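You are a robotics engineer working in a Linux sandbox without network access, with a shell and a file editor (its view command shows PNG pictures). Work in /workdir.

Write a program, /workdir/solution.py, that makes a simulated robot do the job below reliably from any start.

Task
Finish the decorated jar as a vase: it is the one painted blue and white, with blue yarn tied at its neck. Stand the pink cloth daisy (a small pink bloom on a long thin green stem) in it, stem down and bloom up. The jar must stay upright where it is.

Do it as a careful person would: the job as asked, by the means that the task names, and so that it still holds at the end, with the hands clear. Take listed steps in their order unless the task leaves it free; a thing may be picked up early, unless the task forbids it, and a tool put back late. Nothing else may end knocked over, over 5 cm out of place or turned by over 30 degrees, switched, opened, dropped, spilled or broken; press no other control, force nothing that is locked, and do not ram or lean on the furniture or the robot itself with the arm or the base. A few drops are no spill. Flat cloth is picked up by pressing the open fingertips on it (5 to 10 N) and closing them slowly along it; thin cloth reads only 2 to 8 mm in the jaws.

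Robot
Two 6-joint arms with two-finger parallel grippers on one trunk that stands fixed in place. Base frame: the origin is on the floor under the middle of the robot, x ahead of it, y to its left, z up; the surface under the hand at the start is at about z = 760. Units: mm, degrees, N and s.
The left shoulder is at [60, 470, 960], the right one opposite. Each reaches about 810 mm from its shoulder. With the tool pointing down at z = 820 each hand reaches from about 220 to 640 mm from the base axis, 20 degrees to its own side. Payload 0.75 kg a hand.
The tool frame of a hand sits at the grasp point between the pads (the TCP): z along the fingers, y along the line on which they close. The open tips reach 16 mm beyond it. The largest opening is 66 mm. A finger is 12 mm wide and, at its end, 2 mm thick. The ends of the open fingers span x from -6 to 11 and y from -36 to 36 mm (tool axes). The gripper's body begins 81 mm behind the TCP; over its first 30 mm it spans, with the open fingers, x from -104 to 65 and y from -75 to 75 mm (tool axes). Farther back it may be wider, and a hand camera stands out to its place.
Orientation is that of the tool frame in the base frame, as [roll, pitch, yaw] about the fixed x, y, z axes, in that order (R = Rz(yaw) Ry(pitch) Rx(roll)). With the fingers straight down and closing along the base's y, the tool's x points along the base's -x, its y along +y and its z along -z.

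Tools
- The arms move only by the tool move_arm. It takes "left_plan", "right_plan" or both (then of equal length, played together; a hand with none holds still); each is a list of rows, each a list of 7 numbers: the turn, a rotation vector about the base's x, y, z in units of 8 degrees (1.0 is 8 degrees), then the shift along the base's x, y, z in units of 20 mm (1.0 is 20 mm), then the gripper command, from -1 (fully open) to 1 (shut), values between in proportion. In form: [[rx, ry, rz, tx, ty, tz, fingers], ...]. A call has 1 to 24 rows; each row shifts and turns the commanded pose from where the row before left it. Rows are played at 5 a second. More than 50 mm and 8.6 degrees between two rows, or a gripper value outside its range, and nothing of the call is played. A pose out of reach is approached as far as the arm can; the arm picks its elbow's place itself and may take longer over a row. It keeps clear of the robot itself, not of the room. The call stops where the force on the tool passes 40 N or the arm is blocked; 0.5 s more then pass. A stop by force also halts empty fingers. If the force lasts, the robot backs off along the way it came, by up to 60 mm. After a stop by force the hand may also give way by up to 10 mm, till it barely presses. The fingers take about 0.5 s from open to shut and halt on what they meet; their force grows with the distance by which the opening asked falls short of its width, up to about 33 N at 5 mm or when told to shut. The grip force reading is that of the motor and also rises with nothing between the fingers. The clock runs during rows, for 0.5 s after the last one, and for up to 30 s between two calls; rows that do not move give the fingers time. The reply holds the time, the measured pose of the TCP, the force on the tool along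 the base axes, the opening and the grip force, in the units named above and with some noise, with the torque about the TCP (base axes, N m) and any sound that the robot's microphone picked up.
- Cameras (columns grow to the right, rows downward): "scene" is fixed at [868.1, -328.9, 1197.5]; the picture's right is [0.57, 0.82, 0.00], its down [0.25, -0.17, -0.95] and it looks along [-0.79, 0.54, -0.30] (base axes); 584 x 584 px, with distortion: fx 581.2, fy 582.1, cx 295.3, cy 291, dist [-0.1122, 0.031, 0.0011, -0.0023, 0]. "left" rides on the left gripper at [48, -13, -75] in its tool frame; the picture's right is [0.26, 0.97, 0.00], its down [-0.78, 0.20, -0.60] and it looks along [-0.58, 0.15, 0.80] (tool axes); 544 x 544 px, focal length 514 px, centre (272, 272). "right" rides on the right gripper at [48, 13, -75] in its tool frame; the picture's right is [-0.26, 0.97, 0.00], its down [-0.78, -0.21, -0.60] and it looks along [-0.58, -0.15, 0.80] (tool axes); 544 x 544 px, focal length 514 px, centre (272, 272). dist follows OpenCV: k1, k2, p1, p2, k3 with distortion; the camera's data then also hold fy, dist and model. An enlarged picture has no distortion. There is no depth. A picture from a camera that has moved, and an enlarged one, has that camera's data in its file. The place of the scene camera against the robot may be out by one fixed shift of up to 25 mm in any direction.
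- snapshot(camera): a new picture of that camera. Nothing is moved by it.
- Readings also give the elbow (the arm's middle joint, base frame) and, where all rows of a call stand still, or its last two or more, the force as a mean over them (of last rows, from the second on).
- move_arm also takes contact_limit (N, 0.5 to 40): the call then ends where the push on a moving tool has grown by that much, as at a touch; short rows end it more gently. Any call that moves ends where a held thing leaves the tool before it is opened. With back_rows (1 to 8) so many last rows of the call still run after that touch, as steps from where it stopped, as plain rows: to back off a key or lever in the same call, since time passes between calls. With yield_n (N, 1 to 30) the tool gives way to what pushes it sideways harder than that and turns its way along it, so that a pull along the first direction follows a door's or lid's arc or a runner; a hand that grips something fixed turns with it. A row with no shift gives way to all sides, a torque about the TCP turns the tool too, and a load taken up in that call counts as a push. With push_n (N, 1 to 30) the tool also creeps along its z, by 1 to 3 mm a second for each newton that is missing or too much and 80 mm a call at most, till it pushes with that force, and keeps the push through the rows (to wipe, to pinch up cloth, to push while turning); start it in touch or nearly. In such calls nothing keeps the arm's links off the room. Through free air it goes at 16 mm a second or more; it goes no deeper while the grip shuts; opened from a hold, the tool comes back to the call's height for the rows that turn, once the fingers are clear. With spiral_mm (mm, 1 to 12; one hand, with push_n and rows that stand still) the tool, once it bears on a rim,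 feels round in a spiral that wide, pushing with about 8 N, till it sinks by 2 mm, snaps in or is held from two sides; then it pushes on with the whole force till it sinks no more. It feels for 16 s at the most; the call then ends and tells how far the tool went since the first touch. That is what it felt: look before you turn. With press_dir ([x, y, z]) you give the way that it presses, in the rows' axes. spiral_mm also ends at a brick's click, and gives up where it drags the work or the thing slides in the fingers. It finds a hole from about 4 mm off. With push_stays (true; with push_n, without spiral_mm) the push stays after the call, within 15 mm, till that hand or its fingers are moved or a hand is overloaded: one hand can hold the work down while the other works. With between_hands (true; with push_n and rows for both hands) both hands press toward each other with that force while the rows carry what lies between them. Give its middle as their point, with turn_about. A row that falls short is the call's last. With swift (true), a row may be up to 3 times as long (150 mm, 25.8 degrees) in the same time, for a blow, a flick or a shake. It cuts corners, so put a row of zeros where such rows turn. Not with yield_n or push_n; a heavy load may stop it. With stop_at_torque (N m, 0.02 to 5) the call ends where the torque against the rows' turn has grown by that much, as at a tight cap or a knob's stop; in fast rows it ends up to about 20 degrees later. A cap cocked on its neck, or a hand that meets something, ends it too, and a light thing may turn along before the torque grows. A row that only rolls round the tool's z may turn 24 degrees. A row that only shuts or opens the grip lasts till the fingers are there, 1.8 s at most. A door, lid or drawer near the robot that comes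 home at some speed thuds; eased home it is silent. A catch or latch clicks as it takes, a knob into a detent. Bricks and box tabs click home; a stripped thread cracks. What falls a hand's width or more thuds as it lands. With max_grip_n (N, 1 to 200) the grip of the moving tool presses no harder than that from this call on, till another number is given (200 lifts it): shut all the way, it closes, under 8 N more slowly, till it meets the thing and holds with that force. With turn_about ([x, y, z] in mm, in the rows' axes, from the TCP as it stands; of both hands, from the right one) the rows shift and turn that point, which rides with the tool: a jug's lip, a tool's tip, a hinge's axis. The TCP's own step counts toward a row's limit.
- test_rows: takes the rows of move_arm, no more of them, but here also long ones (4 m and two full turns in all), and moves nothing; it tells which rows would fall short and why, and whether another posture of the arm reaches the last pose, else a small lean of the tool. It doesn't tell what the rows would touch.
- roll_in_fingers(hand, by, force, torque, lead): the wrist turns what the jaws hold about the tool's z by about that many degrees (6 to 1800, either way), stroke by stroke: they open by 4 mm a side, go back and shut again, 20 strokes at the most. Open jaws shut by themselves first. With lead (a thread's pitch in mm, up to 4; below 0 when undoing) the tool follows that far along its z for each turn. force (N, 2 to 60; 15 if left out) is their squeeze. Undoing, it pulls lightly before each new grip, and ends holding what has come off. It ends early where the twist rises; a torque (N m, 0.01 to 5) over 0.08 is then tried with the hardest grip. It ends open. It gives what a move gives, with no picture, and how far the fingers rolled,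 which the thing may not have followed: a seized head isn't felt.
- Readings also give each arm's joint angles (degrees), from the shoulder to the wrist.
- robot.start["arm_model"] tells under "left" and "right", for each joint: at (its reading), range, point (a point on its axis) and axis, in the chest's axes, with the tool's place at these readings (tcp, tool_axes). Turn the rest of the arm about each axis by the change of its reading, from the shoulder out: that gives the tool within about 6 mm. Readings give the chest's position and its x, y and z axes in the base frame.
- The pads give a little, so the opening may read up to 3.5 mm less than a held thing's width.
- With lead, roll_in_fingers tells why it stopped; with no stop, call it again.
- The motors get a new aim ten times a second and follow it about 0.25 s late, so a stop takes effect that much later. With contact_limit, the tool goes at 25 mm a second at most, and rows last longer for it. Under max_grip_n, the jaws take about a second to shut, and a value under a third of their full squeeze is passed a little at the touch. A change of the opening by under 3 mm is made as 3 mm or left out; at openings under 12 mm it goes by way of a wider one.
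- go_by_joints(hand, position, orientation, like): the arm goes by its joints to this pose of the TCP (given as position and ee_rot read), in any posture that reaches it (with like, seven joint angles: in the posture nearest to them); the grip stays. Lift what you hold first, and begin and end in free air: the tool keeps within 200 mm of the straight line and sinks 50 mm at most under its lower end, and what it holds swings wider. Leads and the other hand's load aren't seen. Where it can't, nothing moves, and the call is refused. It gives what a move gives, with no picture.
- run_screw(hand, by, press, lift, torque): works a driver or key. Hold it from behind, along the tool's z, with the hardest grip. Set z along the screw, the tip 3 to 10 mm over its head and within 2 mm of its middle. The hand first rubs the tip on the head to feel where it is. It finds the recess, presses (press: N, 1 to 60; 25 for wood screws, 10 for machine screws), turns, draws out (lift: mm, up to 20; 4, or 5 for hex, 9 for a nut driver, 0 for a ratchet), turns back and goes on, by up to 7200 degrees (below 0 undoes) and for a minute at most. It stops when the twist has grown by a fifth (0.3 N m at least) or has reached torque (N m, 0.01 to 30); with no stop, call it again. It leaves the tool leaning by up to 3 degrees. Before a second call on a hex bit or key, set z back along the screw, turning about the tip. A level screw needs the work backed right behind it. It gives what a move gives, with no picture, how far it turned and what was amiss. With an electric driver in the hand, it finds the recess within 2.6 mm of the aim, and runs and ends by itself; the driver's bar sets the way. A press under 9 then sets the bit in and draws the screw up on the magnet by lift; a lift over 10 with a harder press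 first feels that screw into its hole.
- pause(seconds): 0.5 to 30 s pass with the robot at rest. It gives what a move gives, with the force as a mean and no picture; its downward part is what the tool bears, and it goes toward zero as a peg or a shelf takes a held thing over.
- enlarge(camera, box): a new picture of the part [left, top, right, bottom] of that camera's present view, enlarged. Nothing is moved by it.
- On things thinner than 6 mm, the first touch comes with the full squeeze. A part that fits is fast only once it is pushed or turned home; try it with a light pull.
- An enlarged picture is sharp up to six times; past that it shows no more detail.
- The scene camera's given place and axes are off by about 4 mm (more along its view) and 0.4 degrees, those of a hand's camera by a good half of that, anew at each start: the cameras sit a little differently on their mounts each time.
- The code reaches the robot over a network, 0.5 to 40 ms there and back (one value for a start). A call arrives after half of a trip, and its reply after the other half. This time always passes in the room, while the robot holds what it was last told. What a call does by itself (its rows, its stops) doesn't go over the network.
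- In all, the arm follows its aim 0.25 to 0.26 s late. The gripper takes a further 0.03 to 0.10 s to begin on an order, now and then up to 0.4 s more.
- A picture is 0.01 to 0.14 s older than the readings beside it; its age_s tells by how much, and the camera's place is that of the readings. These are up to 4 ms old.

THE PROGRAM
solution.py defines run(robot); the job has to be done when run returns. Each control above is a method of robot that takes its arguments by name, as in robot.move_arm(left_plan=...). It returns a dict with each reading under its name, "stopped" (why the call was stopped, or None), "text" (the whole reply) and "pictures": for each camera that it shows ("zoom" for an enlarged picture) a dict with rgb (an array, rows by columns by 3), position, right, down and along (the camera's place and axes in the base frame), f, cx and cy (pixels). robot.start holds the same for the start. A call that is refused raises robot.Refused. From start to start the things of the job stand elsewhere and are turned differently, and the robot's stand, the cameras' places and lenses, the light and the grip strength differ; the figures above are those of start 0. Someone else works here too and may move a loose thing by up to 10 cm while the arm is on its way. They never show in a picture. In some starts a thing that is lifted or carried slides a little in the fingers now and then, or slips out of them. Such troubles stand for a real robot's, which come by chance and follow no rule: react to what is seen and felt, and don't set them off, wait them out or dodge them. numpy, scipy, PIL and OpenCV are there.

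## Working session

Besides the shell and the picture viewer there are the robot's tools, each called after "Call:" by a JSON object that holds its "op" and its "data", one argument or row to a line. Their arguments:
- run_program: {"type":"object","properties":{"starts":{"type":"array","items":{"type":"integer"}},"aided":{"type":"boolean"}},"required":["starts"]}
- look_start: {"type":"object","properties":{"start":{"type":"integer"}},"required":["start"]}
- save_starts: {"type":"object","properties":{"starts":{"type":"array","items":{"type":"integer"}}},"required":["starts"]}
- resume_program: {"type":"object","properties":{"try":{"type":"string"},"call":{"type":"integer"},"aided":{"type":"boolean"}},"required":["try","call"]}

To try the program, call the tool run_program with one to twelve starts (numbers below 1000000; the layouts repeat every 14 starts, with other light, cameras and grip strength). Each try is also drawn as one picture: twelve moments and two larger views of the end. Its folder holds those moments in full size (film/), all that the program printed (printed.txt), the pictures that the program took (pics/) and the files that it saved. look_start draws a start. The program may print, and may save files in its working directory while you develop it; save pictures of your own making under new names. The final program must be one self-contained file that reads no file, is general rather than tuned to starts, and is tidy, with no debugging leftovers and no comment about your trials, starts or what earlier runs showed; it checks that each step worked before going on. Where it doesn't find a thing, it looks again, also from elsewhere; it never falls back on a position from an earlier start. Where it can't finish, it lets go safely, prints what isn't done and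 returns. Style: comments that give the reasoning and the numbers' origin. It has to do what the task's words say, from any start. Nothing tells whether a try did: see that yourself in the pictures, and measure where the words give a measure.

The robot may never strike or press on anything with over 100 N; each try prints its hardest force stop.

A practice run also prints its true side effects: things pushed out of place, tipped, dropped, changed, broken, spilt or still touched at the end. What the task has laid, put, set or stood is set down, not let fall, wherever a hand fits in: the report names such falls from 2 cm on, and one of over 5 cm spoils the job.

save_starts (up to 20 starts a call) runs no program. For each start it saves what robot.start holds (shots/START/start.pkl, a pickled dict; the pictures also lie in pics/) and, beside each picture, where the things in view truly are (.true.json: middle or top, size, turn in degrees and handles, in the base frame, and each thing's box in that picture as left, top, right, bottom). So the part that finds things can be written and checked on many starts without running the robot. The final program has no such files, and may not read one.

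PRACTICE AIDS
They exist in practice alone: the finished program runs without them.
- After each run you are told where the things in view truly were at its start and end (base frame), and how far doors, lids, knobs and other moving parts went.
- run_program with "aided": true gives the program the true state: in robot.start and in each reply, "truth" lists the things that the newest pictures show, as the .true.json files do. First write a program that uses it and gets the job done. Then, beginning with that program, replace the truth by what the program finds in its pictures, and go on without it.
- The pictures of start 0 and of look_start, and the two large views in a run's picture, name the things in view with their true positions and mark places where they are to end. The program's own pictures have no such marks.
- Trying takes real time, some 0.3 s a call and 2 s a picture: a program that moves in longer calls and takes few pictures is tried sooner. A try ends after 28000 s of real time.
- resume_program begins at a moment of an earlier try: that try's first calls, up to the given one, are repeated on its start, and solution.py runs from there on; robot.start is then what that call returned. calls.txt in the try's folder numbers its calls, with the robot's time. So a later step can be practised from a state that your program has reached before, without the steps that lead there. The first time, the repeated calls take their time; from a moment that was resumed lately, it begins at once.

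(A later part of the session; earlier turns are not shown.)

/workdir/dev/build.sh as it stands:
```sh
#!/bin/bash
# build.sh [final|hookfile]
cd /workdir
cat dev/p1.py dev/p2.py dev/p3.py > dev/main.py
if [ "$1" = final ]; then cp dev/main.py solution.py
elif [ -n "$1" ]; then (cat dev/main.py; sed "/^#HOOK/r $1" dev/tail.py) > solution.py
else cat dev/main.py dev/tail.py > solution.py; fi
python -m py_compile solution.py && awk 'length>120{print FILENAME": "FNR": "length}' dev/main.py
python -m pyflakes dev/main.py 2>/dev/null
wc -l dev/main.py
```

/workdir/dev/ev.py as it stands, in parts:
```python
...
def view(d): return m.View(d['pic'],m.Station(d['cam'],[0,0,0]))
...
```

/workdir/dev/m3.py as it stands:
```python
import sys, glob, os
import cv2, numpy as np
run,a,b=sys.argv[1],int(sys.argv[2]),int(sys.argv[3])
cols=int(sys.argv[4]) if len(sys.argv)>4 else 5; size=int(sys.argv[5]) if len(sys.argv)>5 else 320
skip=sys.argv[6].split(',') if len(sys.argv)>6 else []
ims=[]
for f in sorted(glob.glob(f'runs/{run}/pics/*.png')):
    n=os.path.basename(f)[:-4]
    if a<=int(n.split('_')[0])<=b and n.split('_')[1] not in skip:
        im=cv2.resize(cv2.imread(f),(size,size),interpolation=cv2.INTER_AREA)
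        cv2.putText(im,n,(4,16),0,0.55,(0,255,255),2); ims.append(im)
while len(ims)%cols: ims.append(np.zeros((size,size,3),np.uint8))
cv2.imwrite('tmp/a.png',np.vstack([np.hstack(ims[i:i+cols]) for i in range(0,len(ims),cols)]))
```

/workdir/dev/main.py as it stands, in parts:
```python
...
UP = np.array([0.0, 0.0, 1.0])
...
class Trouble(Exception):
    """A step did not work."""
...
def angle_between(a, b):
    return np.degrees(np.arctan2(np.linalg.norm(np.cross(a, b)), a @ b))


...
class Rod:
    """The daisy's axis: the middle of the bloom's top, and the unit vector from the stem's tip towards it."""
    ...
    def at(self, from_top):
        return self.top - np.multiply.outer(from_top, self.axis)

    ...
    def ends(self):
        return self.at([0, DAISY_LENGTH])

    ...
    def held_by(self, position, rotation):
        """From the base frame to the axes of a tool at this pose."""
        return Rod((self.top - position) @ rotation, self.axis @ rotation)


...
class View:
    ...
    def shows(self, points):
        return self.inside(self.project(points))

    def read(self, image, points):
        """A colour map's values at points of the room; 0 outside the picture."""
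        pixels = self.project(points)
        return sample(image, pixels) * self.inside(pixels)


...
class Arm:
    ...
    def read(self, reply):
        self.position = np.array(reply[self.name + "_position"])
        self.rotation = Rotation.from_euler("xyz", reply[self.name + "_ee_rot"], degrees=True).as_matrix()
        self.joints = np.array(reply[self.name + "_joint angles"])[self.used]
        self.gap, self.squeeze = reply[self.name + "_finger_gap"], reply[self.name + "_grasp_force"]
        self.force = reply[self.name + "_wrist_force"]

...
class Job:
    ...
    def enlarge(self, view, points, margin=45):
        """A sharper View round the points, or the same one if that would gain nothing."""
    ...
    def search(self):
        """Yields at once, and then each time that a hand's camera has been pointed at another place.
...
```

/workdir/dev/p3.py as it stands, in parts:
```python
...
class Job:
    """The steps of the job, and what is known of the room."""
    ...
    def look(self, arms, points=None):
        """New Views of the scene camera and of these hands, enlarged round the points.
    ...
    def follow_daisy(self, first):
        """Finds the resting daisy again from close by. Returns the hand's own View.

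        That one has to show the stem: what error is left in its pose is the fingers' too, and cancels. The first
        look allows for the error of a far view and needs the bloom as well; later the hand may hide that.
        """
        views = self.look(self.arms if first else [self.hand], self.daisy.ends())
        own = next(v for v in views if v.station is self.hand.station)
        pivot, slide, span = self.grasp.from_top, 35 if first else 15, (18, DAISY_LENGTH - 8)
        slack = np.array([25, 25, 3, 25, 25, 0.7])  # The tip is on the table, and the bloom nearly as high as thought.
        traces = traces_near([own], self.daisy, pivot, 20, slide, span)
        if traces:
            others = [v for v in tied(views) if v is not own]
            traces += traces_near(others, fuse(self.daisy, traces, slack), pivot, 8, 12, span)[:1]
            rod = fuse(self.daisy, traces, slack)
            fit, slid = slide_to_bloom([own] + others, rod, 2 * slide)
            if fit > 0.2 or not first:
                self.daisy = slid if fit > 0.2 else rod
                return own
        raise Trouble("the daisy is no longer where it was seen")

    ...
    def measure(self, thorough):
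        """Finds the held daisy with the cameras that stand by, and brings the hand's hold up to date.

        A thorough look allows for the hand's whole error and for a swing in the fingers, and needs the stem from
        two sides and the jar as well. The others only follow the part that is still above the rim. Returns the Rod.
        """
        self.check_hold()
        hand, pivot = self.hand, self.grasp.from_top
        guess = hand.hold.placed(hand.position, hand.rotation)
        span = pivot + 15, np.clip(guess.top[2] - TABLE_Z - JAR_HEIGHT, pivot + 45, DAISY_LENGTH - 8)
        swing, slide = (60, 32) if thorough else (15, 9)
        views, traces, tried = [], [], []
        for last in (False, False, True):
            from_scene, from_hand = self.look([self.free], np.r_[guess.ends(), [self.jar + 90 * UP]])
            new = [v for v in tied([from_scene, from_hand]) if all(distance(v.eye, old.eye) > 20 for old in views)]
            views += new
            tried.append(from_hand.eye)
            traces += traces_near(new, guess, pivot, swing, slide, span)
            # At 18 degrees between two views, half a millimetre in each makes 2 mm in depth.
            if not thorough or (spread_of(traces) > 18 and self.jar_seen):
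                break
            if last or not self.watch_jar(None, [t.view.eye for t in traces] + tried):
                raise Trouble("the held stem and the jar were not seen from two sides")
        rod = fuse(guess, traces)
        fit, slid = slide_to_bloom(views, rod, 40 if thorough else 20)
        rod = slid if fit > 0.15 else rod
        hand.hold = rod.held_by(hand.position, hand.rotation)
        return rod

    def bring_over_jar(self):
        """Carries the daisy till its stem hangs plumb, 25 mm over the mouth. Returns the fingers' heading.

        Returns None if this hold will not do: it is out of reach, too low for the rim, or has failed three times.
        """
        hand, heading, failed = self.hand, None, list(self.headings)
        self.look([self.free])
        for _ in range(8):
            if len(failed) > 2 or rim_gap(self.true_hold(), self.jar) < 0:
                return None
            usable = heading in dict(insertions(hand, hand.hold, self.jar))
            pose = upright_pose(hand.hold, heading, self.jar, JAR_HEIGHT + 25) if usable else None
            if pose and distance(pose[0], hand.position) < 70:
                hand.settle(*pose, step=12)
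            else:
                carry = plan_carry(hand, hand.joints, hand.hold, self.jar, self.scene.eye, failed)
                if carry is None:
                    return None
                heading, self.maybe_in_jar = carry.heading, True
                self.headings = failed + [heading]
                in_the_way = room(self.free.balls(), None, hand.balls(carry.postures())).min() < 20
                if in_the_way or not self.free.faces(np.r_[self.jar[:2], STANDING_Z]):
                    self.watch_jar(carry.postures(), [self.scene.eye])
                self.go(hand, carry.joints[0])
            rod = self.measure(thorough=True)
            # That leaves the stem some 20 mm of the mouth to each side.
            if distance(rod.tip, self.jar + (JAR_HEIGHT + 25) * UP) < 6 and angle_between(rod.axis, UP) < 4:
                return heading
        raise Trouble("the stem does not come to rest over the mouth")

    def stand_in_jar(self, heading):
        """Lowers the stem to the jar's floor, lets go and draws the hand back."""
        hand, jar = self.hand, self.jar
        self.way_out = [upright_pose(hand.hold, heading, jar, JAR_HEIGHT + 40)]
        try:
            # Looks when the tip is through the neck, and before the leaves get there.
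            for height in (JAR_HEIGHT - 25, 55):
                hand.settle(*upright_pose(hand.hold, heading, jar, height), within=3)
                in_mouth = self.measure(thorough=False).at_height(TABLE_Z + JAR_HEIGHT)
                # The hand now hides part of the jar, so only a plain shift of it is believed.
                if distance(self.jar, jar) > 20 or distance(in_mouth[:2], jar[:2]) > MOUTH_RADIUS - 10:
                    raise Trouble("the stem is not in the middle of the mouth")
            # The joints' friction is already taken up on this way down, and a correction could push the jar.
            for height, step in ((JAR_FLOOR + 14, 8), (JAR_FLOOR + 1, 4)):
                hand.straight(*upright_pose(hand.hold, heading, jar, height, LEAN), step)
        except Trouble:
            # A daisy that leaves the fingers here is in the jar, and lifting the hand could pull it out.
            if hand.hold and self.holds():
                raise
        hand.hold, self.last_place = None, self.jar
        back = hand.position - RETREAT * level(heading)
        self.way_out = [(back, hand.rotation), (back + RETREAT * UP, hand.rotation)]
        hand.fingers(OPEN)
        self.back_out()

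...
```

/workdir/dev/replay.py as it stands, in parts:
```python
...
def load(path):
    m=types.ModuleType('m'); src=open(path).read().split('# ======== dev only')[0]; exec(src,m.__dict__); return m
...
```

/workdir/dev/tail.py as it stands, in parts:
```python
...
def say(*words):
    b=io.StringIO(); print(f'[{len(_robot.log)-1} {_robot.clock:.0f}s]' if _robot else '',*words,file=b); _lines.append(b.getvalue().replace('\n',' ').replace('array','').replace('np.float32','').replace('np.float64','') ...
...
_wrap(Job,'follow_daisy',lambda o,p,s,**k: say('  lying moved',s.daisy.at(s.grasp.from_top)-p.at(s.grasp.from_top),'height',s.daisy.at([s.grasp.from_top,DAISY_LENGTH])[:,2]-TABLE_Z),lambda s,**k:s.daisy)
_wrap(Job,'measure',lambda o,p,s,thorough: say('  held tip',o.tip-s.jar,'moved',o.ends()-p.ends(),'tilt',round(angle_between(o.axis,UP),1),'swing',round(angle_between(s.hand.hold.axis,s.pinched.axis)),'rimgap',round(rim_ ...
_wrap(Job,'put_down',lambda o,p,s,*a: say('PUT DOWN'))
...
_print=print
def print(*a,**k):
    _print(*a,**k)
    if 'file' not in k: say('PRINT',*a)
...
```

```bash
cd /workdir && cat > solution.py <<'E'
import pickle
def run(robot):
    s=robot.start
    print({k:v for k,v in s.items() if k.startswith('right_') or k in('stopped','clock')})
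    print(s.get('text','')[:300])
    out=[robot.snapshot(camera='right'),robot.snapshot(camera='scene')]
    import json
    p=json.load(open('/workdir/runs/028_start506/pics/039_zoom.json')) if False else None
    out.append(robot.enlarge(camera='scene',box=[20,270,180,430]))
    for o in out:
        print([t for t in o.get('truth',[]) if 'daisy' in str(t)])
E
```

```text
(no output)
```

Call:
{"op": "resume_program", "data": {
  "try": "028_start506",
  "call": 29,
  "aided": true
}}

```text
start 506: the program ran to its end; ended at 34 s after 3 calls; force stops 0; side effects: daisy is still touched; picture: runs/030_start506/film.png
truly, at the start (base frame, mm): cloth daisy middle [216.0, -702.0, 781.0], turned -162.0 degrees; leaf-patterned jar middle [34.0, -927.0, 827.0], turned 44.0 degrees
truly, at the end (base frame, mm): cloth daisy middle [153.0, -733.0, 780.0], turned -162.0 degrees; leaf-patterned jar middle [34.0, -927.0, 827.0], turned 44.0 degrees; length of yarn middle [27.0, -1088.0, 767.0]; banding wheel middle [420.0, -1030.0, 781.0], turned -180.0 degrees; banding wheel head middle [420.0, -1030.0, 814.0], turned to -0.0 degrees (shut 0.0, open 360.0)
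truly, parts that move: banding wheel head turns from 0 (shut) to 360 (open) degrees: -0 at the start, -0 to -0 on the way, -0 at the end
{'stopped': None, 'clock': 33.5, 'right_position': [141.5, -748.1, 786.5], 'right_ee_rot': [176.2, 0.4, 22.3], 'right_wrist_force': [0.5, -0.3, 15.9], 'right_torque': [0.69, 0.22, -0.06], 'right_finger_gap': 20.1, 'right_grasp_force': 0.9, 'right_joint angles': [-73.7, 11.8, 0.0, 136.7, 0.0, 27.7, 84.0], 'right_elbow': [94.1, -584.9, 1241.2]}
clock: 33.5
left_position: [-32.4, -118.5, 1109.1]
left_ee_rot: [166.6, 40.1, 74.8]
left_wrist_force: [1.1, 4.9, -1.1]
left_torque: [0.11, -0.01, 0.0]
left_finger_gap: 66.1
left_grasp_force: 0.0
left_joint angles: [102.9, 22.7, 0.0, 58.8, -14.0, 58.8, 5.6]
left_elbow: [21.9, 303.9, 1213.9]
right_pos
[{'name': 'cloth daisy', 'centre': [154.0, -735.0, 779.0], 'size': [215.0, 42.0, 43.0], 'yaw': -163.0, 'tilt': 17, 'foot_top_z': [751.0, 807.0]}]
[{'name': 'cloth daisy', 'centre': [153.0, -734.0, 779.0], 'size': [215.0, 42.0, 43.0], 'yaw': -162.0, 'tilt': 15, 'foot_top_z': [752.0, 807.0]}]
[{'name': 'cloth daisy', 'centre': [153.0, -733.0, 780.0], 'size': [215.0, 42.0, 43.0], 'yaw': -162.0, 'tilt': 13, 'foot_top_z': [752.0, 807.0]}]
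```

Call:
{"op": "resume_program", "data": {
  "try": "028_start506",
  "call": 30,
  "aided": true
}}

```text
start 506: the program ran to its end; ended at 36 s after 3 calls; force stops 0; side effects: daisy is still touched; picture: runs/031_start506/film.png
truly, at the start (base frame, mm): cloth daisy middle [216.0, -702.0, 781.0], turned -162.0 degrees; leaf-patterned jar middle [34.0, -927.0, 827.0], turned 44.0 degrees
truly, at the end (base frame, mm): cloth daisy middle [154.0, -736.0, 779.0], turned -162.0 degrees; leaf-patterned jar middle [34.0, -927.0, 827.0], turned 44.0 degrees; length of yarn middle [27.0, -1088.0, 767.0]; banding wheel middle [420.0, -1030.0, 781.0], turned -180.0 degrees; banding wheel head middle [420.0, -1030.0, 814.0], turned to -0.0 degrees (shut 0.0, open 360.0)
truly, parts that move: banding wheel head turns from 0 (shut) to 360 (open) degrees: -0 at the start, -0 to -0 on the way, -0 at the end
{'stopped': None, 'clock': 36.1, 'right_position': [140.7, -746.3, 783.0], 'right_ee_rot': [176.5, 0.6, 22.2], 'right_wrist_force': [-0.7, 2.5, 4.8], 'right_mean force': [-1.19, 1.72, 8.6], 'right_torque': [-0.03, -0.08, -0.05], 'right_finger_gap': 0.0, 'right_grasp_force': 5.8, 'right_joint angles': [-73.6, 12.4, 0.0, 136.9, -0.4, 27.2, 84.6], 'right_elbow': [94.9, -587.1, 1240.1]}
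clock: 36.1
left_position: [-32.6, -118.5, 1108.9]
left_ee_rot: [166.6, 40.1, 74.8]
left_wrist_force: [0.9, 4.7, -1.1]
left_mean force: [1.36, 4.82, -0.61]
left_torque: [0.06, 0.0, -0.03]
left_finger_gap: 66.1
left_grasp_force: 0.1
left_joint angles: [102.9, 22.8, 0.0, 58.8, -14.0, 58.8, 5.6]
left_e
[{'name': 'cloth daisy', 'centre': [154.0, -736.0, 779.0], 'size': [215.0, 42.0, 43.0], 'yaw': -162.0, 'tilt': 22, 'foot_top_z': [751.0, 807.0]}]
[{'name': 'cloth daisy', 'centre': [154.0, -736.0, 779.0], 'size': [215.0, 42.0, 43.0], 'yaw': -162.0, 'tilt': 22, 'foot_top_z': [751.0, 807.0]}]
[{'name': 'cloth daisy', 'centre': [154.0, -736.0, 779.0], 'size': [215.0, 42.0, 43.0], 'yaw': -162.0, 'tilt': 22, 'foot_top_z': [751.0, 807.0]}]
```

Call:
{"op": "resume_program", "data": {
  "try": "028_start506",
  "call": 31,
  "aided": true
}}

```text
start 506: the program ran to its end; ended at 39 s after 3 calls; force stops 0; side effects: none; picture: runs/032_start506/film.png
truly, at the start (base frame, mm): cloth daisy middle [216.0, -702.0, 781.0], turned -162.0 degrees; leaf-patterned jar middle [34.0, -927.0, 827.0], turned 44.0 degrees
truly, at the end (base frame, mm): cloth daisy middle [152.0, -730.0, 779.0], turned -160.0 degrees; leaf-patterned jar middle [34.0, -927.0, 827.0], turned 44.0 degrees; length of yarn middle [27.0, -1088.0, 767.0]; banding wheel head middle [420.0, -1030.0, 814.0], turned to -0.0 degrees (shut 0.0, open 360.0); banding wheel middle [420.0, -1030.0, 781.0], turned -180.0 degrees
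truly, parts that move: banding wheel head turns from 0 (shut) to 360 (open) degrees: -0 at the start, -0 to -0 on the way, -0 at the end
{'stopped': None, 'clock': 38.4, 'right_position': [139.7, -739.9, 866.8], 'right_ee_rot': [179.0, 0.2, 22.1], 'right_wrist_force': [0.9, -0.4, -11.5], 'right_torque': [-0.41, -0.03, 0.04], 'right_finger_gap': 0.0, 'right_grasp_force': 5.5, 'right_joint angles': [-73.5, -1.8, 0.0, 132.4, -0.1, 48.4, 84.4], 'right_elbow': [74.1, -517.9, 1262.2]}
clock: 38.4
left_position: [-32.7, -118.6, 1108.8]
left_ee_rot: [166.6, 40.0, 74.8]
left_wrist_force: [0.8, 4.1, -0.8]
left_torque: [0.08, -0.01, 0.0]
left_finger_gap: 66.1
left_grasp_force: 0.0
left_joint angles: [102.9, 22.8, 0.0, 58.8, -14.0, 58.8, 5.6]
left_elbow: [21.9, 302.9, 1213.9]
right_pos
[{'name': 'cloth daisy', 'centre': [152.0, -730.0, 779.0], 'size': [215.0, 42.0, 43.0], 'yaw': -160.0, 'tilt': 22, 'foot_top_z': [751.0, 807.0]}]
[{'name': 'cloth daisy', 'centre': [152.0, -730.0, 779.0], 'size': [215.0, 42.0, 43.0], 'yaw': -160.0, 'tilt': 22, 'foot_top_z': [751.0, 807.0]}]
[{'name': 'cloth daisy', 'centre': [152.0, -730.0, 779.0], 'size': [215.0, 42.0, 43.0], 'yaw': -160.0, 'tilt': 22, 'foot_top_z': [751.0, 807.0]}]
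```

```bash
cd /workdir && ls runs/030_start506/pics runs/031_start506/pics && python3 - <<'E'
import cv2,glob,numpy as np
rows=[]
for r in ('030','031','032'):
    fs=sorted(glob.glob(f'runs/{r}_start506/pics/*.png'))
    fs=[f for f in fs if 'right' in f or 'zoom' in f][-2:]
    print(fs)
    rows.append(np.vstack([cv2.resize(cv2.imread(f),(520,520)) for f in fs]))
cv2.imwrite('tmp/a.png',np.hstack(rows))
E
```

```text
runs/030_start506/pics:
036_right.json
036_right.png
037_scene.json
037_scene.png
038_zoom.json
038_zoom.png

runs/031_start506/pics:
038_right.json
038_right.png
039_scene.json
039_scene.png
040_zoom.json
040_zoom.png
['runs/030_start506/pics/036_right.png', 'runs/030_start506/pics/038_zoom.png']
['runs/031_start506/pics/038_right.png', 'runs/031_start506/pics/040_zoom.png']
['runs/032_start506/pics/040_right.png', 'runs/032_start506/pics/042_zoom.png']
```

View /workdir/tmp/a.png

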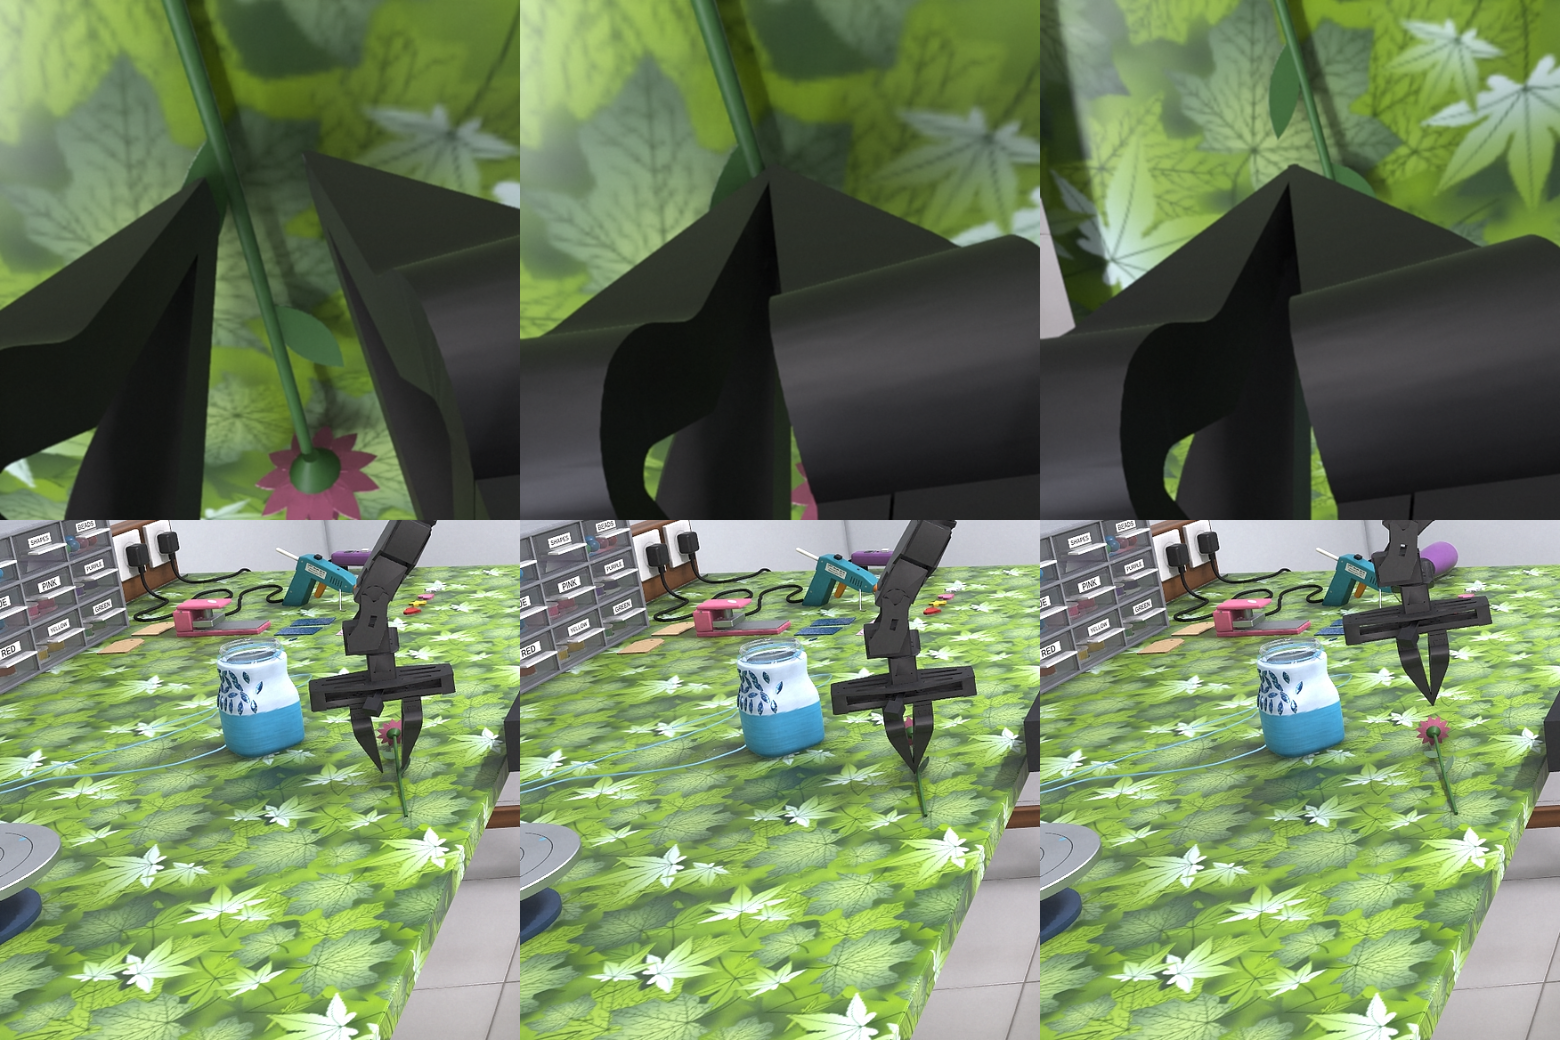

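```bash
cd /workdir && python3 - <<'E'
import glob,re,collections
low=[];n=collections.Counter();allf=[]
held=[]
for f in sorted(glob.glob('runs/0[12]*_start*/say.txt')):
    run=int(f.split('/')[1][:3])
    if run<14: continue
    L=open(f).read().split('\n'); plan=None
    for i,l in enumerate(L):
        if ' plan ' in l: plan=l.split('plan')[1].split('cpu')[0]
        if 'lying moved' in l:
            m=re.search(r'bloom (\S+) slid (\S+)',L[i-1])
            if m:
                n['all']+=1; allf.append(float(m[1]))
                if float(m[1])<=0.3: low.append((f.split('/')[1],l[:12],float(m[1]),plan))
        if 'held tip' in l:
            m=re.search(r'bloom (\S+) slid (\S+)',L[i-1])
            if m: held.append((float(m[1]),float(m[2]),f.split('/')[1],l[:12], re.search(r'held tip (\[.*?\])',l)[1]))
print(n,len(low))
for x in low: print(x)
import numpy as np
print(np.percentile(allf,[0,1,5,10,25,50]))
print(len(held)); 
for h in sorted(held)[:25]: print(h)
E
python3 dev/m3.py 028_start506 14 29 4 380 left
```

```text
Counter({'all': 538}) 3
('018_start0', '[35 36s]   l', 0.0, " (25, 'left', (32, -1, 5, 0), 340) ")
('018_start0', '[40 39s]   l', 0.0, " (25, 'left', (32, -1, 5, 0), 340) ")
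('024_start14', '[23 22s]   l', 0.14, " (25, 'left', (32, -1, 5, 0), 340) ")
[0.   0.47 0.54 0.59 0.63 0.67]
590
(0.0, 0.0, '015_start73', '[56 52s]   h', '[  9.3  -3.1 208. ]')
(0.0, 0.0, '015_start75', '[49 44s]   h', '[  0.8   7.5 208.8]')
(0.0, 0.0, '018_start0', '[61 64s]   h', '[  4.3   5.5 202.5]')
(0.0, 0.0, '018_start0', '[67 69s]   h', '[  2.   -2.9 160.3]')
(0.0, 0.0, '018_start0', '[73 72s]   h', '[  0.5   0.9 110.3]')
(0.0, 0.0, '018_start0', '[79 76s]   h', '[ 1.3 -1.7 55.4]')
(0.0, 0.0, '021_start312', '[53 47s]   h', '[ -9.3  -3.2 209.4]')
(0.0, 0.0, '026_start326', '[51 43s]   h', '[-11.7 -14.2 212.9]')
(0.0, 15.9, '025_start32', '[58 47s]   h', '[-16.3 -13.7 211.4]')
(0.16, 4.5, '026_start325', '[52 45s]   h', '[  8.9  -0.9 210.2]')
(0.18, 2.0, '021_start323', '[49 46s]   h', '[-10.6  10.  204.6]')
(0.25, 10.5, '021_start316', '[45 47s]   h', '[ 10.8 -17.2 209.2]')
(0.28, -1.7, '026_start324', '[83 71s]   h', '[  3.7  -8.1 204.6]')
(0.28, 0.5, '016_start93', '[50 48s]   h', '[  6.3 -10.9 213. ]')
(0.29, -3.7, '026_start329', '[45 41s]   h', '[-15.7   6.2 205.2]')
(0.29, -1.7, '022_start11', '[122 118s]  ', '[ 13.3  -9.9 219.1]')
(0.29, -0.7, '016_start107', '[54 46s]   h', '[  5.1 -14.2 216. ]')
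(0.31, 15.7, '024_start19', '[117 111s]  ', '[  9.    1.1 211.7]')
(0.32, 3.4, '024_start15', '[131 125s]  ', '[  1.3  -8.4 209.8]')
(0.32, 4.3, '024_start14', '[180 159s]  ', '[ 13.6   8.7 217.8]')
(0.33, 0.3, '026_start324', '[91 75s]   h', '[ -1.3   1.7 159.9]')
(0.33, 4.3, '018_start5', '[62 63s]   h', '[ -0.7   5.9 208.1]')
(0.34, 2.0, '015_start71', '[65 57s]   h', '[  3.    0.5 162.4]')
(0.34, 6.6, '017_start89', '[50 50s]   h', '[  5.8  -3.2 215. ]')
(0.35, 0.4, '022_start0', '[119 119s]  ', '[ 11.8   9.4 208.7]')
```

View /workdir/tmp/a.png

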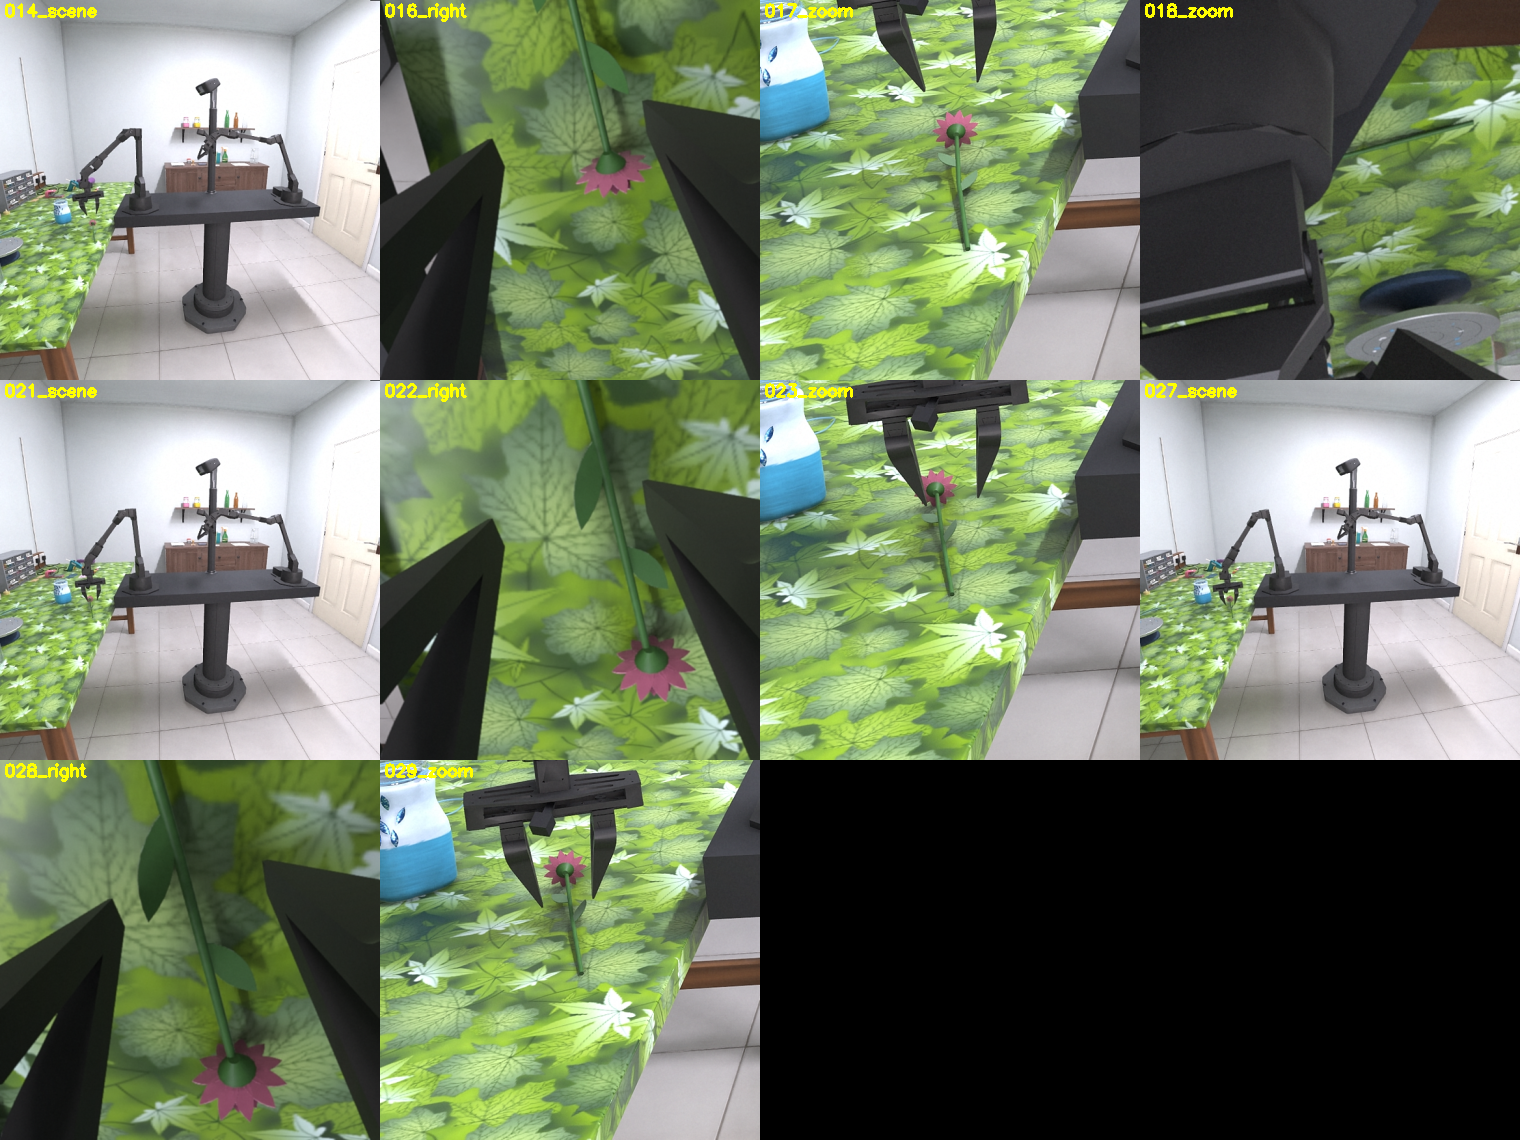

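```bash
cd /workdir && grep -v "settle\|look \[" runs/018_start0/say.txt | cut -c1-220 | head -60; echo; grep -v "settle\|look \[" runs/024_start14/say.txt | cut -c1-220 | head -30; cat dev/h_grasps.py; cat dev/h_drop.py
```

```text
[5 5s] aim right True [68.2 15.6 70.4  3.9 96.7 54. ] 
[10 10s] aim right True [81.5  4.  85.1  6.3 89.  89.3] 
[15 14s] aim left True [50.5 10.5 77.2  4.6 99.5 16.2] 
[19 15s]     bloom 0.49 slid 4.0 
[19 15s]    resting left 76 [[452.4 220.8 779.8]  [455.4   6.6 762. ]] 
[19 15s] spot [[452.4 220.8 779.8]  [455.4   6.6 762. ]] 
[19 15s] plan (25, 'left', (32, -1, 5, 0), 340) cpu 0.2 
[20 21s] aim right True [ 41.3 -43.5 120.4   6.6  76.5 -24.7] 
[28 29s]     traces ['l'] [('l', 45, 63)] spread 0 
[28 29s]     traces ['s', 'r'] [('s', 175, 189), ('r', 121, 189)] spread 77 
[28 29s]     bloom 0.67 slid -0.2 
[28 29s]   lying moved [ 1.3  0.2 -0.3] height [16.9  0.4] 
[35 36s]     traces ['l'] [('l', 22, 53)] spread 0 
[35 36s]     traces ['s'] [('s', 122, 189)] spread 0 
[35 36s]     bloom 0.0 slid 0.0 
[35 36s]   lying moved [-15.4  -6.8   0.4] height [17.3 -0.7] 
[40 39s]     traces ['l'] [('l', 31, 44)] spread 0 
[40 39s]     traces ['s'] [('s', 102, 189)] spread 0 
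[40 39s]     bloom 0.0 slid 0.0 
[40 39s]   lying moved [-9.8 25.3 -4.1] height [13.1  0.3] 
[42 42s] fingers 0.4 gap 19.9 at [427.2 207.9 798.8] 
[47 49s] fingers 1.0 gap 1.3 at [428.8 209.5 780.1] 
[52 52s]     bloom 0.0 slid 0.0 
[52 52s] holds True gap 1.3 calls 0 
[57 64s] holds True gap 1.3 calls 0 
[61 64s]     traces ['s', 'r'] [('r', 107, 160), ('s', 106, 160)] spread 79 
[61 64s]     bloom 0.0 slid 0.0 
[61 64s]   held tip [  4.3   5.5 202.5] moved [[14.9  0.3 -1.3]  [ 6.   5.6 -0.5]] tilt 5.7 swing 3 rimgap 30 
[63 68s] holds True gap 1.3 calls 0 
[67 69s]     traces ['s', 'r'] [('s', 107, 160), ('r', 101, 160)] spread 80 
[67 69s]     bloom 0.0 slid 0.0 
[67 69s]   held tip [  2.   -2.9 160.3] moved [[ 0.1 -1.3  0. ]  [ 1.7 -2.   0. ]] tilt 0.8 swing 2 rimgap 31 
[68 71s] holds True gap 1.3 calls 0 
[73 72s]     traces ['s', 'r'] [('s', 110, 143), ('r', 109, 143)] spread 80 
[73 72s]     bloom 0.0 slid 0.0 
[73 72s]   held tip [  0.5   0.9 110.3] moved [[-1.3 -1.3 -0. ]  [ 1.7 -0.7 -0. ]] tilt 0.7 swing 2 rimgap 32 
[74 75s] holds True gap 1.3 calls 0 
[79 76s]     traces ['s', 'r'] [('r', 88, 88), ('s', 87, 88)] spread 80 
[79 76s]     bloom 0.0 slid 0.0 
[79 76s]   held tip [ 1.3 -1.7 55.4] moved [[-0.8 -0.5 -0. ]  [ 1.1 -1.9  0. ]] tilt 0.7 swing 1 rimgap 33 
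[82 81s] fingers -1.0 gap 65.7 at [398.5 -69.6 955.7] 
[89 88s]     traces ['s', 'r'] [('r', 60, 60), ('s', 53, 60)] spread 75 
[89 88s]     stands_in True [ 50.3 -12.6 201.5] 
[89 88s] stands True 
[89 88s] PRINT The daisy stands in the jar. 

[5 2s]     bloom 0.14 slid 10.6 
[5 2s]    resting scene 0 [[717.   58.5 930.4]  [859.8  56.8 769.7]] 
[6 2s]     bloom 0.0 slid 0.0 
[6 2s]    resting left 0 [[737.   52.8 922.5]  [688.6 -81.5 761.7]] 
[7 2s]     bloom 0.04 slid 3.7 
[7 2s]    resting right 0 [[723.9  63.6 925.2]  [840.1 146.5 764.4]] 
[8 2s]     bloom 0.13 slid -6.2 
[8 2s]    resting scene 0 [[616.3 555.8 779. ]  [754.4 719.7 761.2]] 
[9 2s]     bloom 0.52 slid -7.9 
[9 2s]    resting scene 173 [[453.4 225.4 778.8]  [454.6  11.2 761. ]] 
[9 2s]     bloom 0.64 slid 3.4 
[9 2s]    resting left 56 [[452.9 220.8 779.8]  [450.7   6.6 762. ]] 
[9 2s] spot [[453.4 225.4 778.8]  [454.6  11.2 761. ]] 
[9 2s] plan (25, 'left', (32, -1, 5, 0), 340) cpu 0.3 
[10 10s] aim right True [ 42.4 -44.1 121.8   5.7  74.6 -23.7] 
[17 16s]     traces ['l'] [('l', 37, 58)] spread 0 
[17 16s]     traces ['s', 'r'] [('s', 182, 189), ('r', 105, 189)] spread 77 
[17 16s]     bloom 0.68 slid 2.5 
[17 16s]   lying moved [-0.3 -5.6  1.1] height [17.3  0.7] 
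[23 22s]     traces ['l'] [('l', 47, 53)] spread 0 
[23 22s]     traces ['s'] [('s', 146, 189)] spread 0 
[23 22s]     bloom 0.14 slid 30.0 
[23 22s]   lying moved [-18.1  14.6  -5.1] height [12.2  1.2] 
[31 28s]     traces ['l'] [('l', 29, 44)] spread 0 
[31 28s]     traces ['s'] [('s', 155, 189)] spread 0 
[31 28s]     bloom 0.33 slid 29.4 
[31 28s]   lying moved [-4.3 44.7 -0.5] height [11.8  3. ] 
[34 33s] fingers 0.4 gap 20.1 at [431.  250.6 794. ] 
[39 40s] fingers 1.0 gap 0.0 at [431.1 250.4 777.4] 
[44 43s]     bloom 0.0 slid 0.0 
# hook: force odd grasps, chosen by the start's readings
_pp=plan_pick; _n=[0]
def plan_pick(arms,daisy,jar,eye,failed=()):
    global GRASPS
    _n[0]+=1
    if _n[0]>1: return _pp(arms,daisy,jar,eye,failed)
    k=int(abs(daisy.top[0])*1e6+abs(daisy.top[1])*1e5)%6
    sel=[lambda g:g.side==1 and g.from_top<50, lambda g:g.from_top==135, lambda g:g.from_top==170, lambda g:g.tilt==25 and g.from_top<50, lambda g:g.tilt==-30 and g.from_top<50, lambda g:g.roll==10 and g.side==1 and g.from_top<50][k]
    full=GRASPS; rj=reaches_jar
    able=[a for a in arms if rj(a,jar)]
    G['reaches_jar']=lambda a,j:a in able
    GRASPS=[g for g in full if sel(g)]
    out=_pp(arms,daisy,jar,eye)
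    GRASPS=full; G['reaches_jar']=rj
    _print('HOOK',k,out and out.grasp,out and bool(out.carry))
    return out or _pp(arms,daisy,jar,eye)
# hook: the daisy is dropped on purpose at some point of the first carry, to test the recovery
_fo=Arm.follow; _n=[0]
def _f(s,path):
    if not s.hold or _n[0]: return _fo(s,path)
    _n[0]=1
    f=[0.15,0.3,0.45,0.6,0.8,1.0][int(abs(s.position[0])*10+abs(s.position[1])*10)%6]
    k=max(2,int(len(path)*f)); _fo(s,path[:k])
    _print('HOOK drop at',f,s.position)
    s.fingers(NARROW); s.fingers(SHUT); s.slipped=True
    raise Trouble('hook: left the tool')
Arm.follow=_f
```

```bash
cd /workdir && python3 dev/m3.py 018_start0 20 100 6 260 scene && cp tmp/a.png tmp/b.png && python3 dev/m3.py 024_start14 10 40 5 300 scene
```

```text
(no output)
```

View /workdir/tmp/b.png

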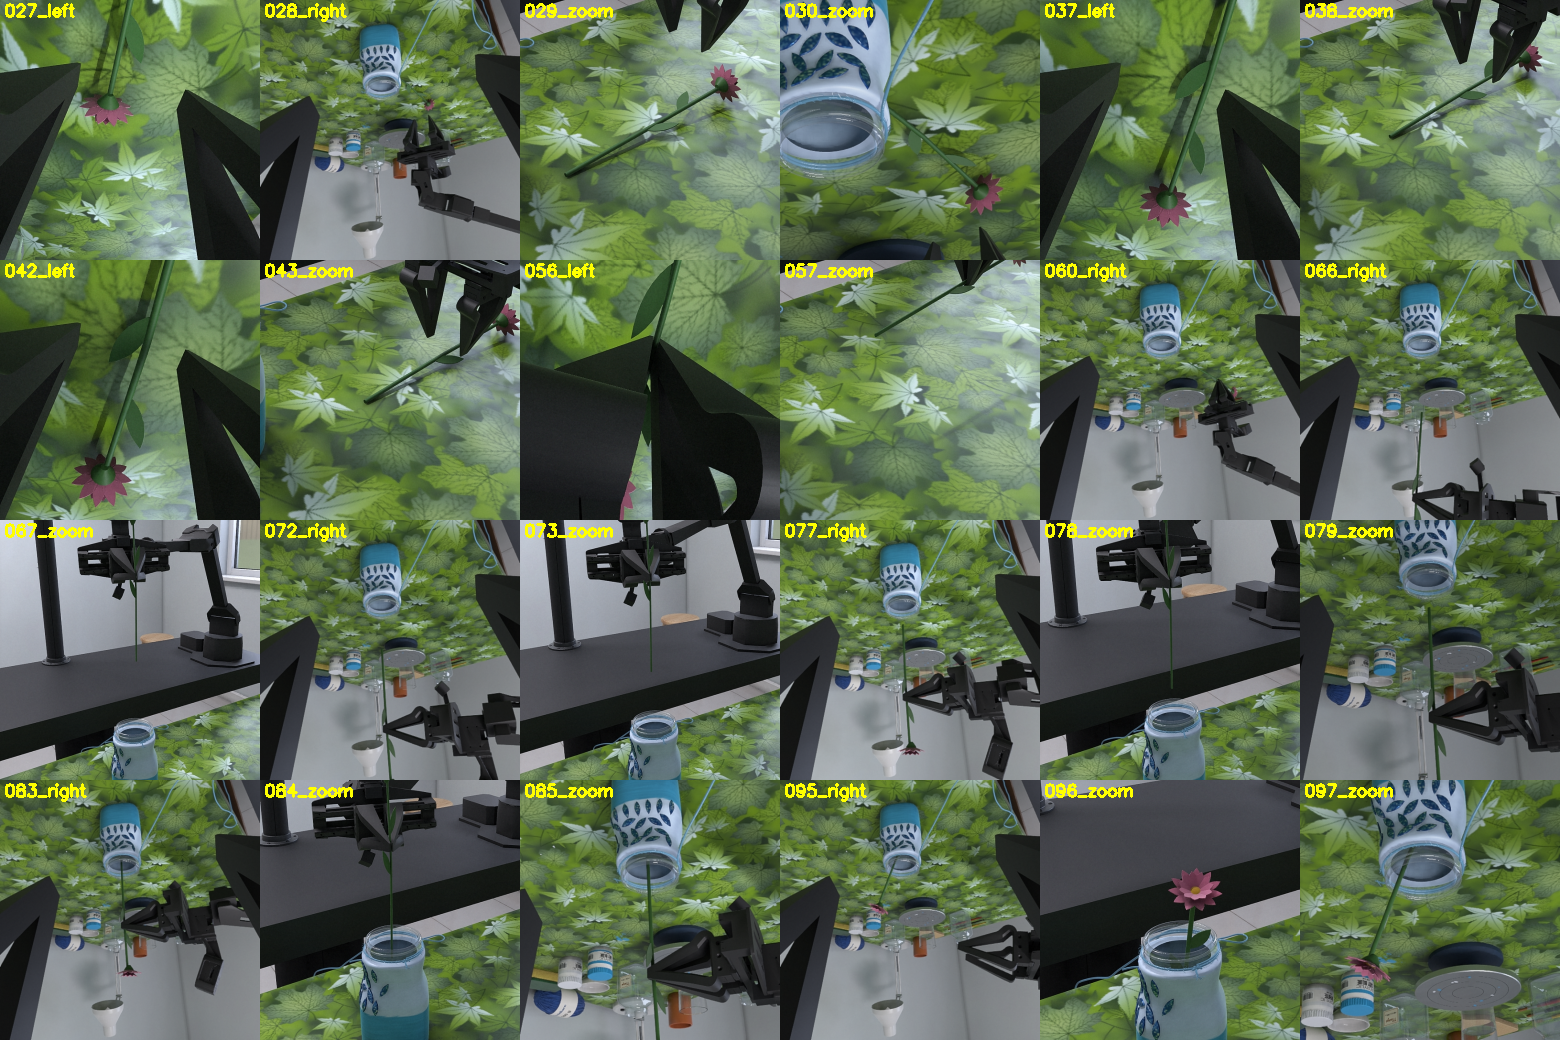

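View /workdir/tmp/a.png

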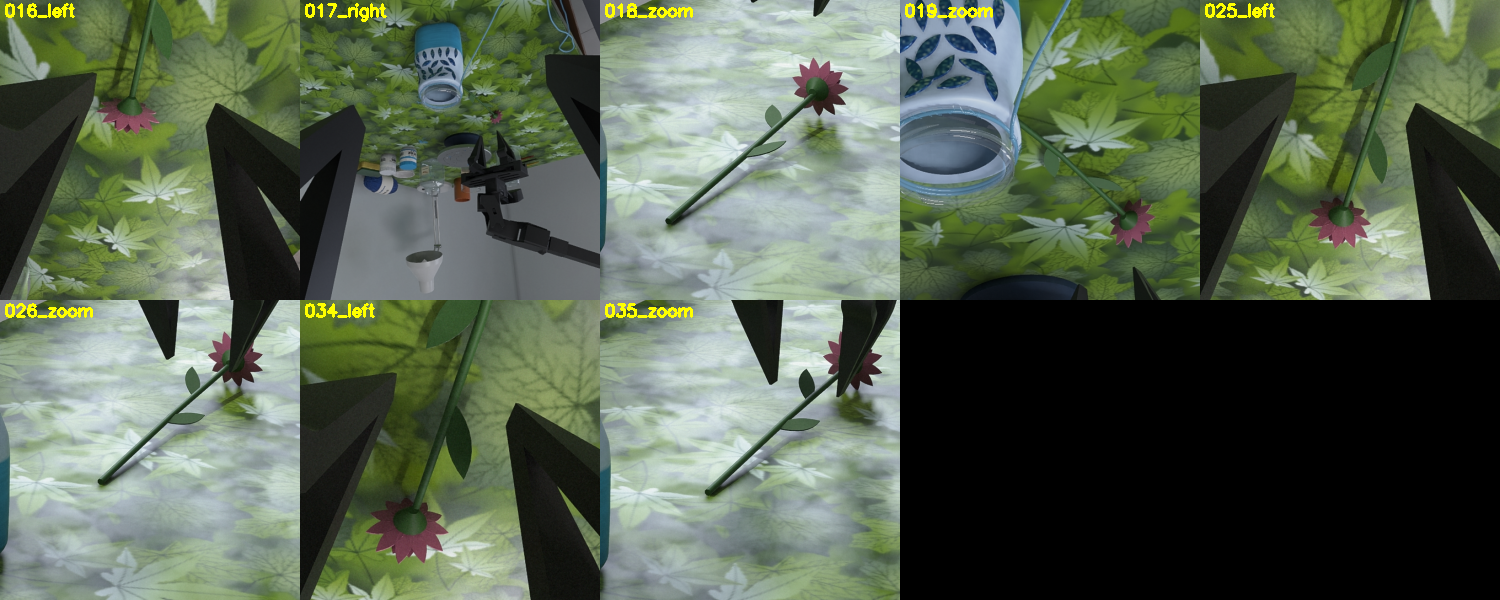

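```bash
cd /workdir && python3 - <<'E'
p='dev/p3.py'; s=open(p).read()
def rep(a,b):
    global s
    assert s.count(a)==1,(a,s.count(a)); s=s.replace(a,b)
rep('''        That one has to show the stem: what error is left in its pose is the fingers' too, and cancels. The first
        look allows for the error of a far view and needs the bloom as well; later the hand may hide that.
''','''        That one has to show the stem: what error is left in its pose is the fingers' too, and cancels. The first
        look allows for the error of a far view. A shift along the stem shows only in the bloom, so that is needed as
        well, unless the hand has come so low that its picture ends short of it.
''')
rep('''            if fit > 0.2 or not first:
''','''            if fit > 0.2 or not (first or own.shows(rod.top)):
''')
rep('''        two sides and the jar as well. The others only follow the part that is still above the rim. Returns the Rod.
''','''        two sides and the jar as well. The others only follow the part that is still above the rim.
        Returns the Rod, and whether its bloom was seen.
''')
rep('''        hand.hold = rod.held_by(hand.position, hand.rotation)
        return rod
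''','''        hand.hold = rod.held_by(hand.position, hand.rotation)
        return rod, fit > 0.15
''')
rep('''            rod = self.measure(thorough=True)
''','''            rod, bloom_seen = self.measure(thorough=True)
''')
rep('''angle_between(rod.axis, UP) < 4:
                return heading
''','''angle_between(rod.axis, UP) < 4:
                if not bloom_seen:  # The tip's height is reckoned from it; a wrong one would let the daisy fall.
                    raise Trouble("the bloom is not seen over the fingers")
                return heading
''')
rep('''self.measure(thorough=False).at_height''','''self.measure(thorough=False)[0].at_height''')
open(p,'w').write(s)
p='dev/tail.py'; s=open(p).read()
rep("""say('  held tip',o.tip-s.jar,'moved',o.ends()-p.ends(),'tilt',round(angle_between(o.axis,UP),1)""","""say('  held tip',o[0].tip-s.jar,'moved',o[0].ends()-p.ends(),'tilt',round(angle_between(o[0].axis,UP),1)""")
open(p,'w').write(s)
E
cat > dev/h_along.py <<'E'
# hook: the belief is shifted along the stem, as if the daisy had been moved that way
_fd=Job.follow_daisy; _n=[0,0]
def _f(s,first):
    out=_fd(s,first=first)
    if _n[0]: return out
    if first: _n[1]=int(abs(s.daisy.top[0])*1e6+abs(s.daisy.top[1])*1e5)%4
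    k=_n[1]
    if first and k<2:   # before the second look
        d=(70,-55)[k]; s.daisy=Rod(s.daisy.at(d),s.daisy.axis); _n[0]=1; _print('HOOK early',d)
    elif not first and k>=2:  # after the last look: the looks are skipped
        d=(60,95)[k-2]; s.daisy=Rod(s.daisy.at(d),s.daisy.axis); _n[0]=2; _print('HOOK late',d)
    return out
def _g(s,first):
    if first and _n[0]==2: _n[0]=1
    if _n[0]==2: return s.look([s.hand])[-1]
    return _f(s,first)
Job.follow_daisy=_g
E
dev/build.sh dev/h_along.py
```

```text
1455 dev/main.py
```

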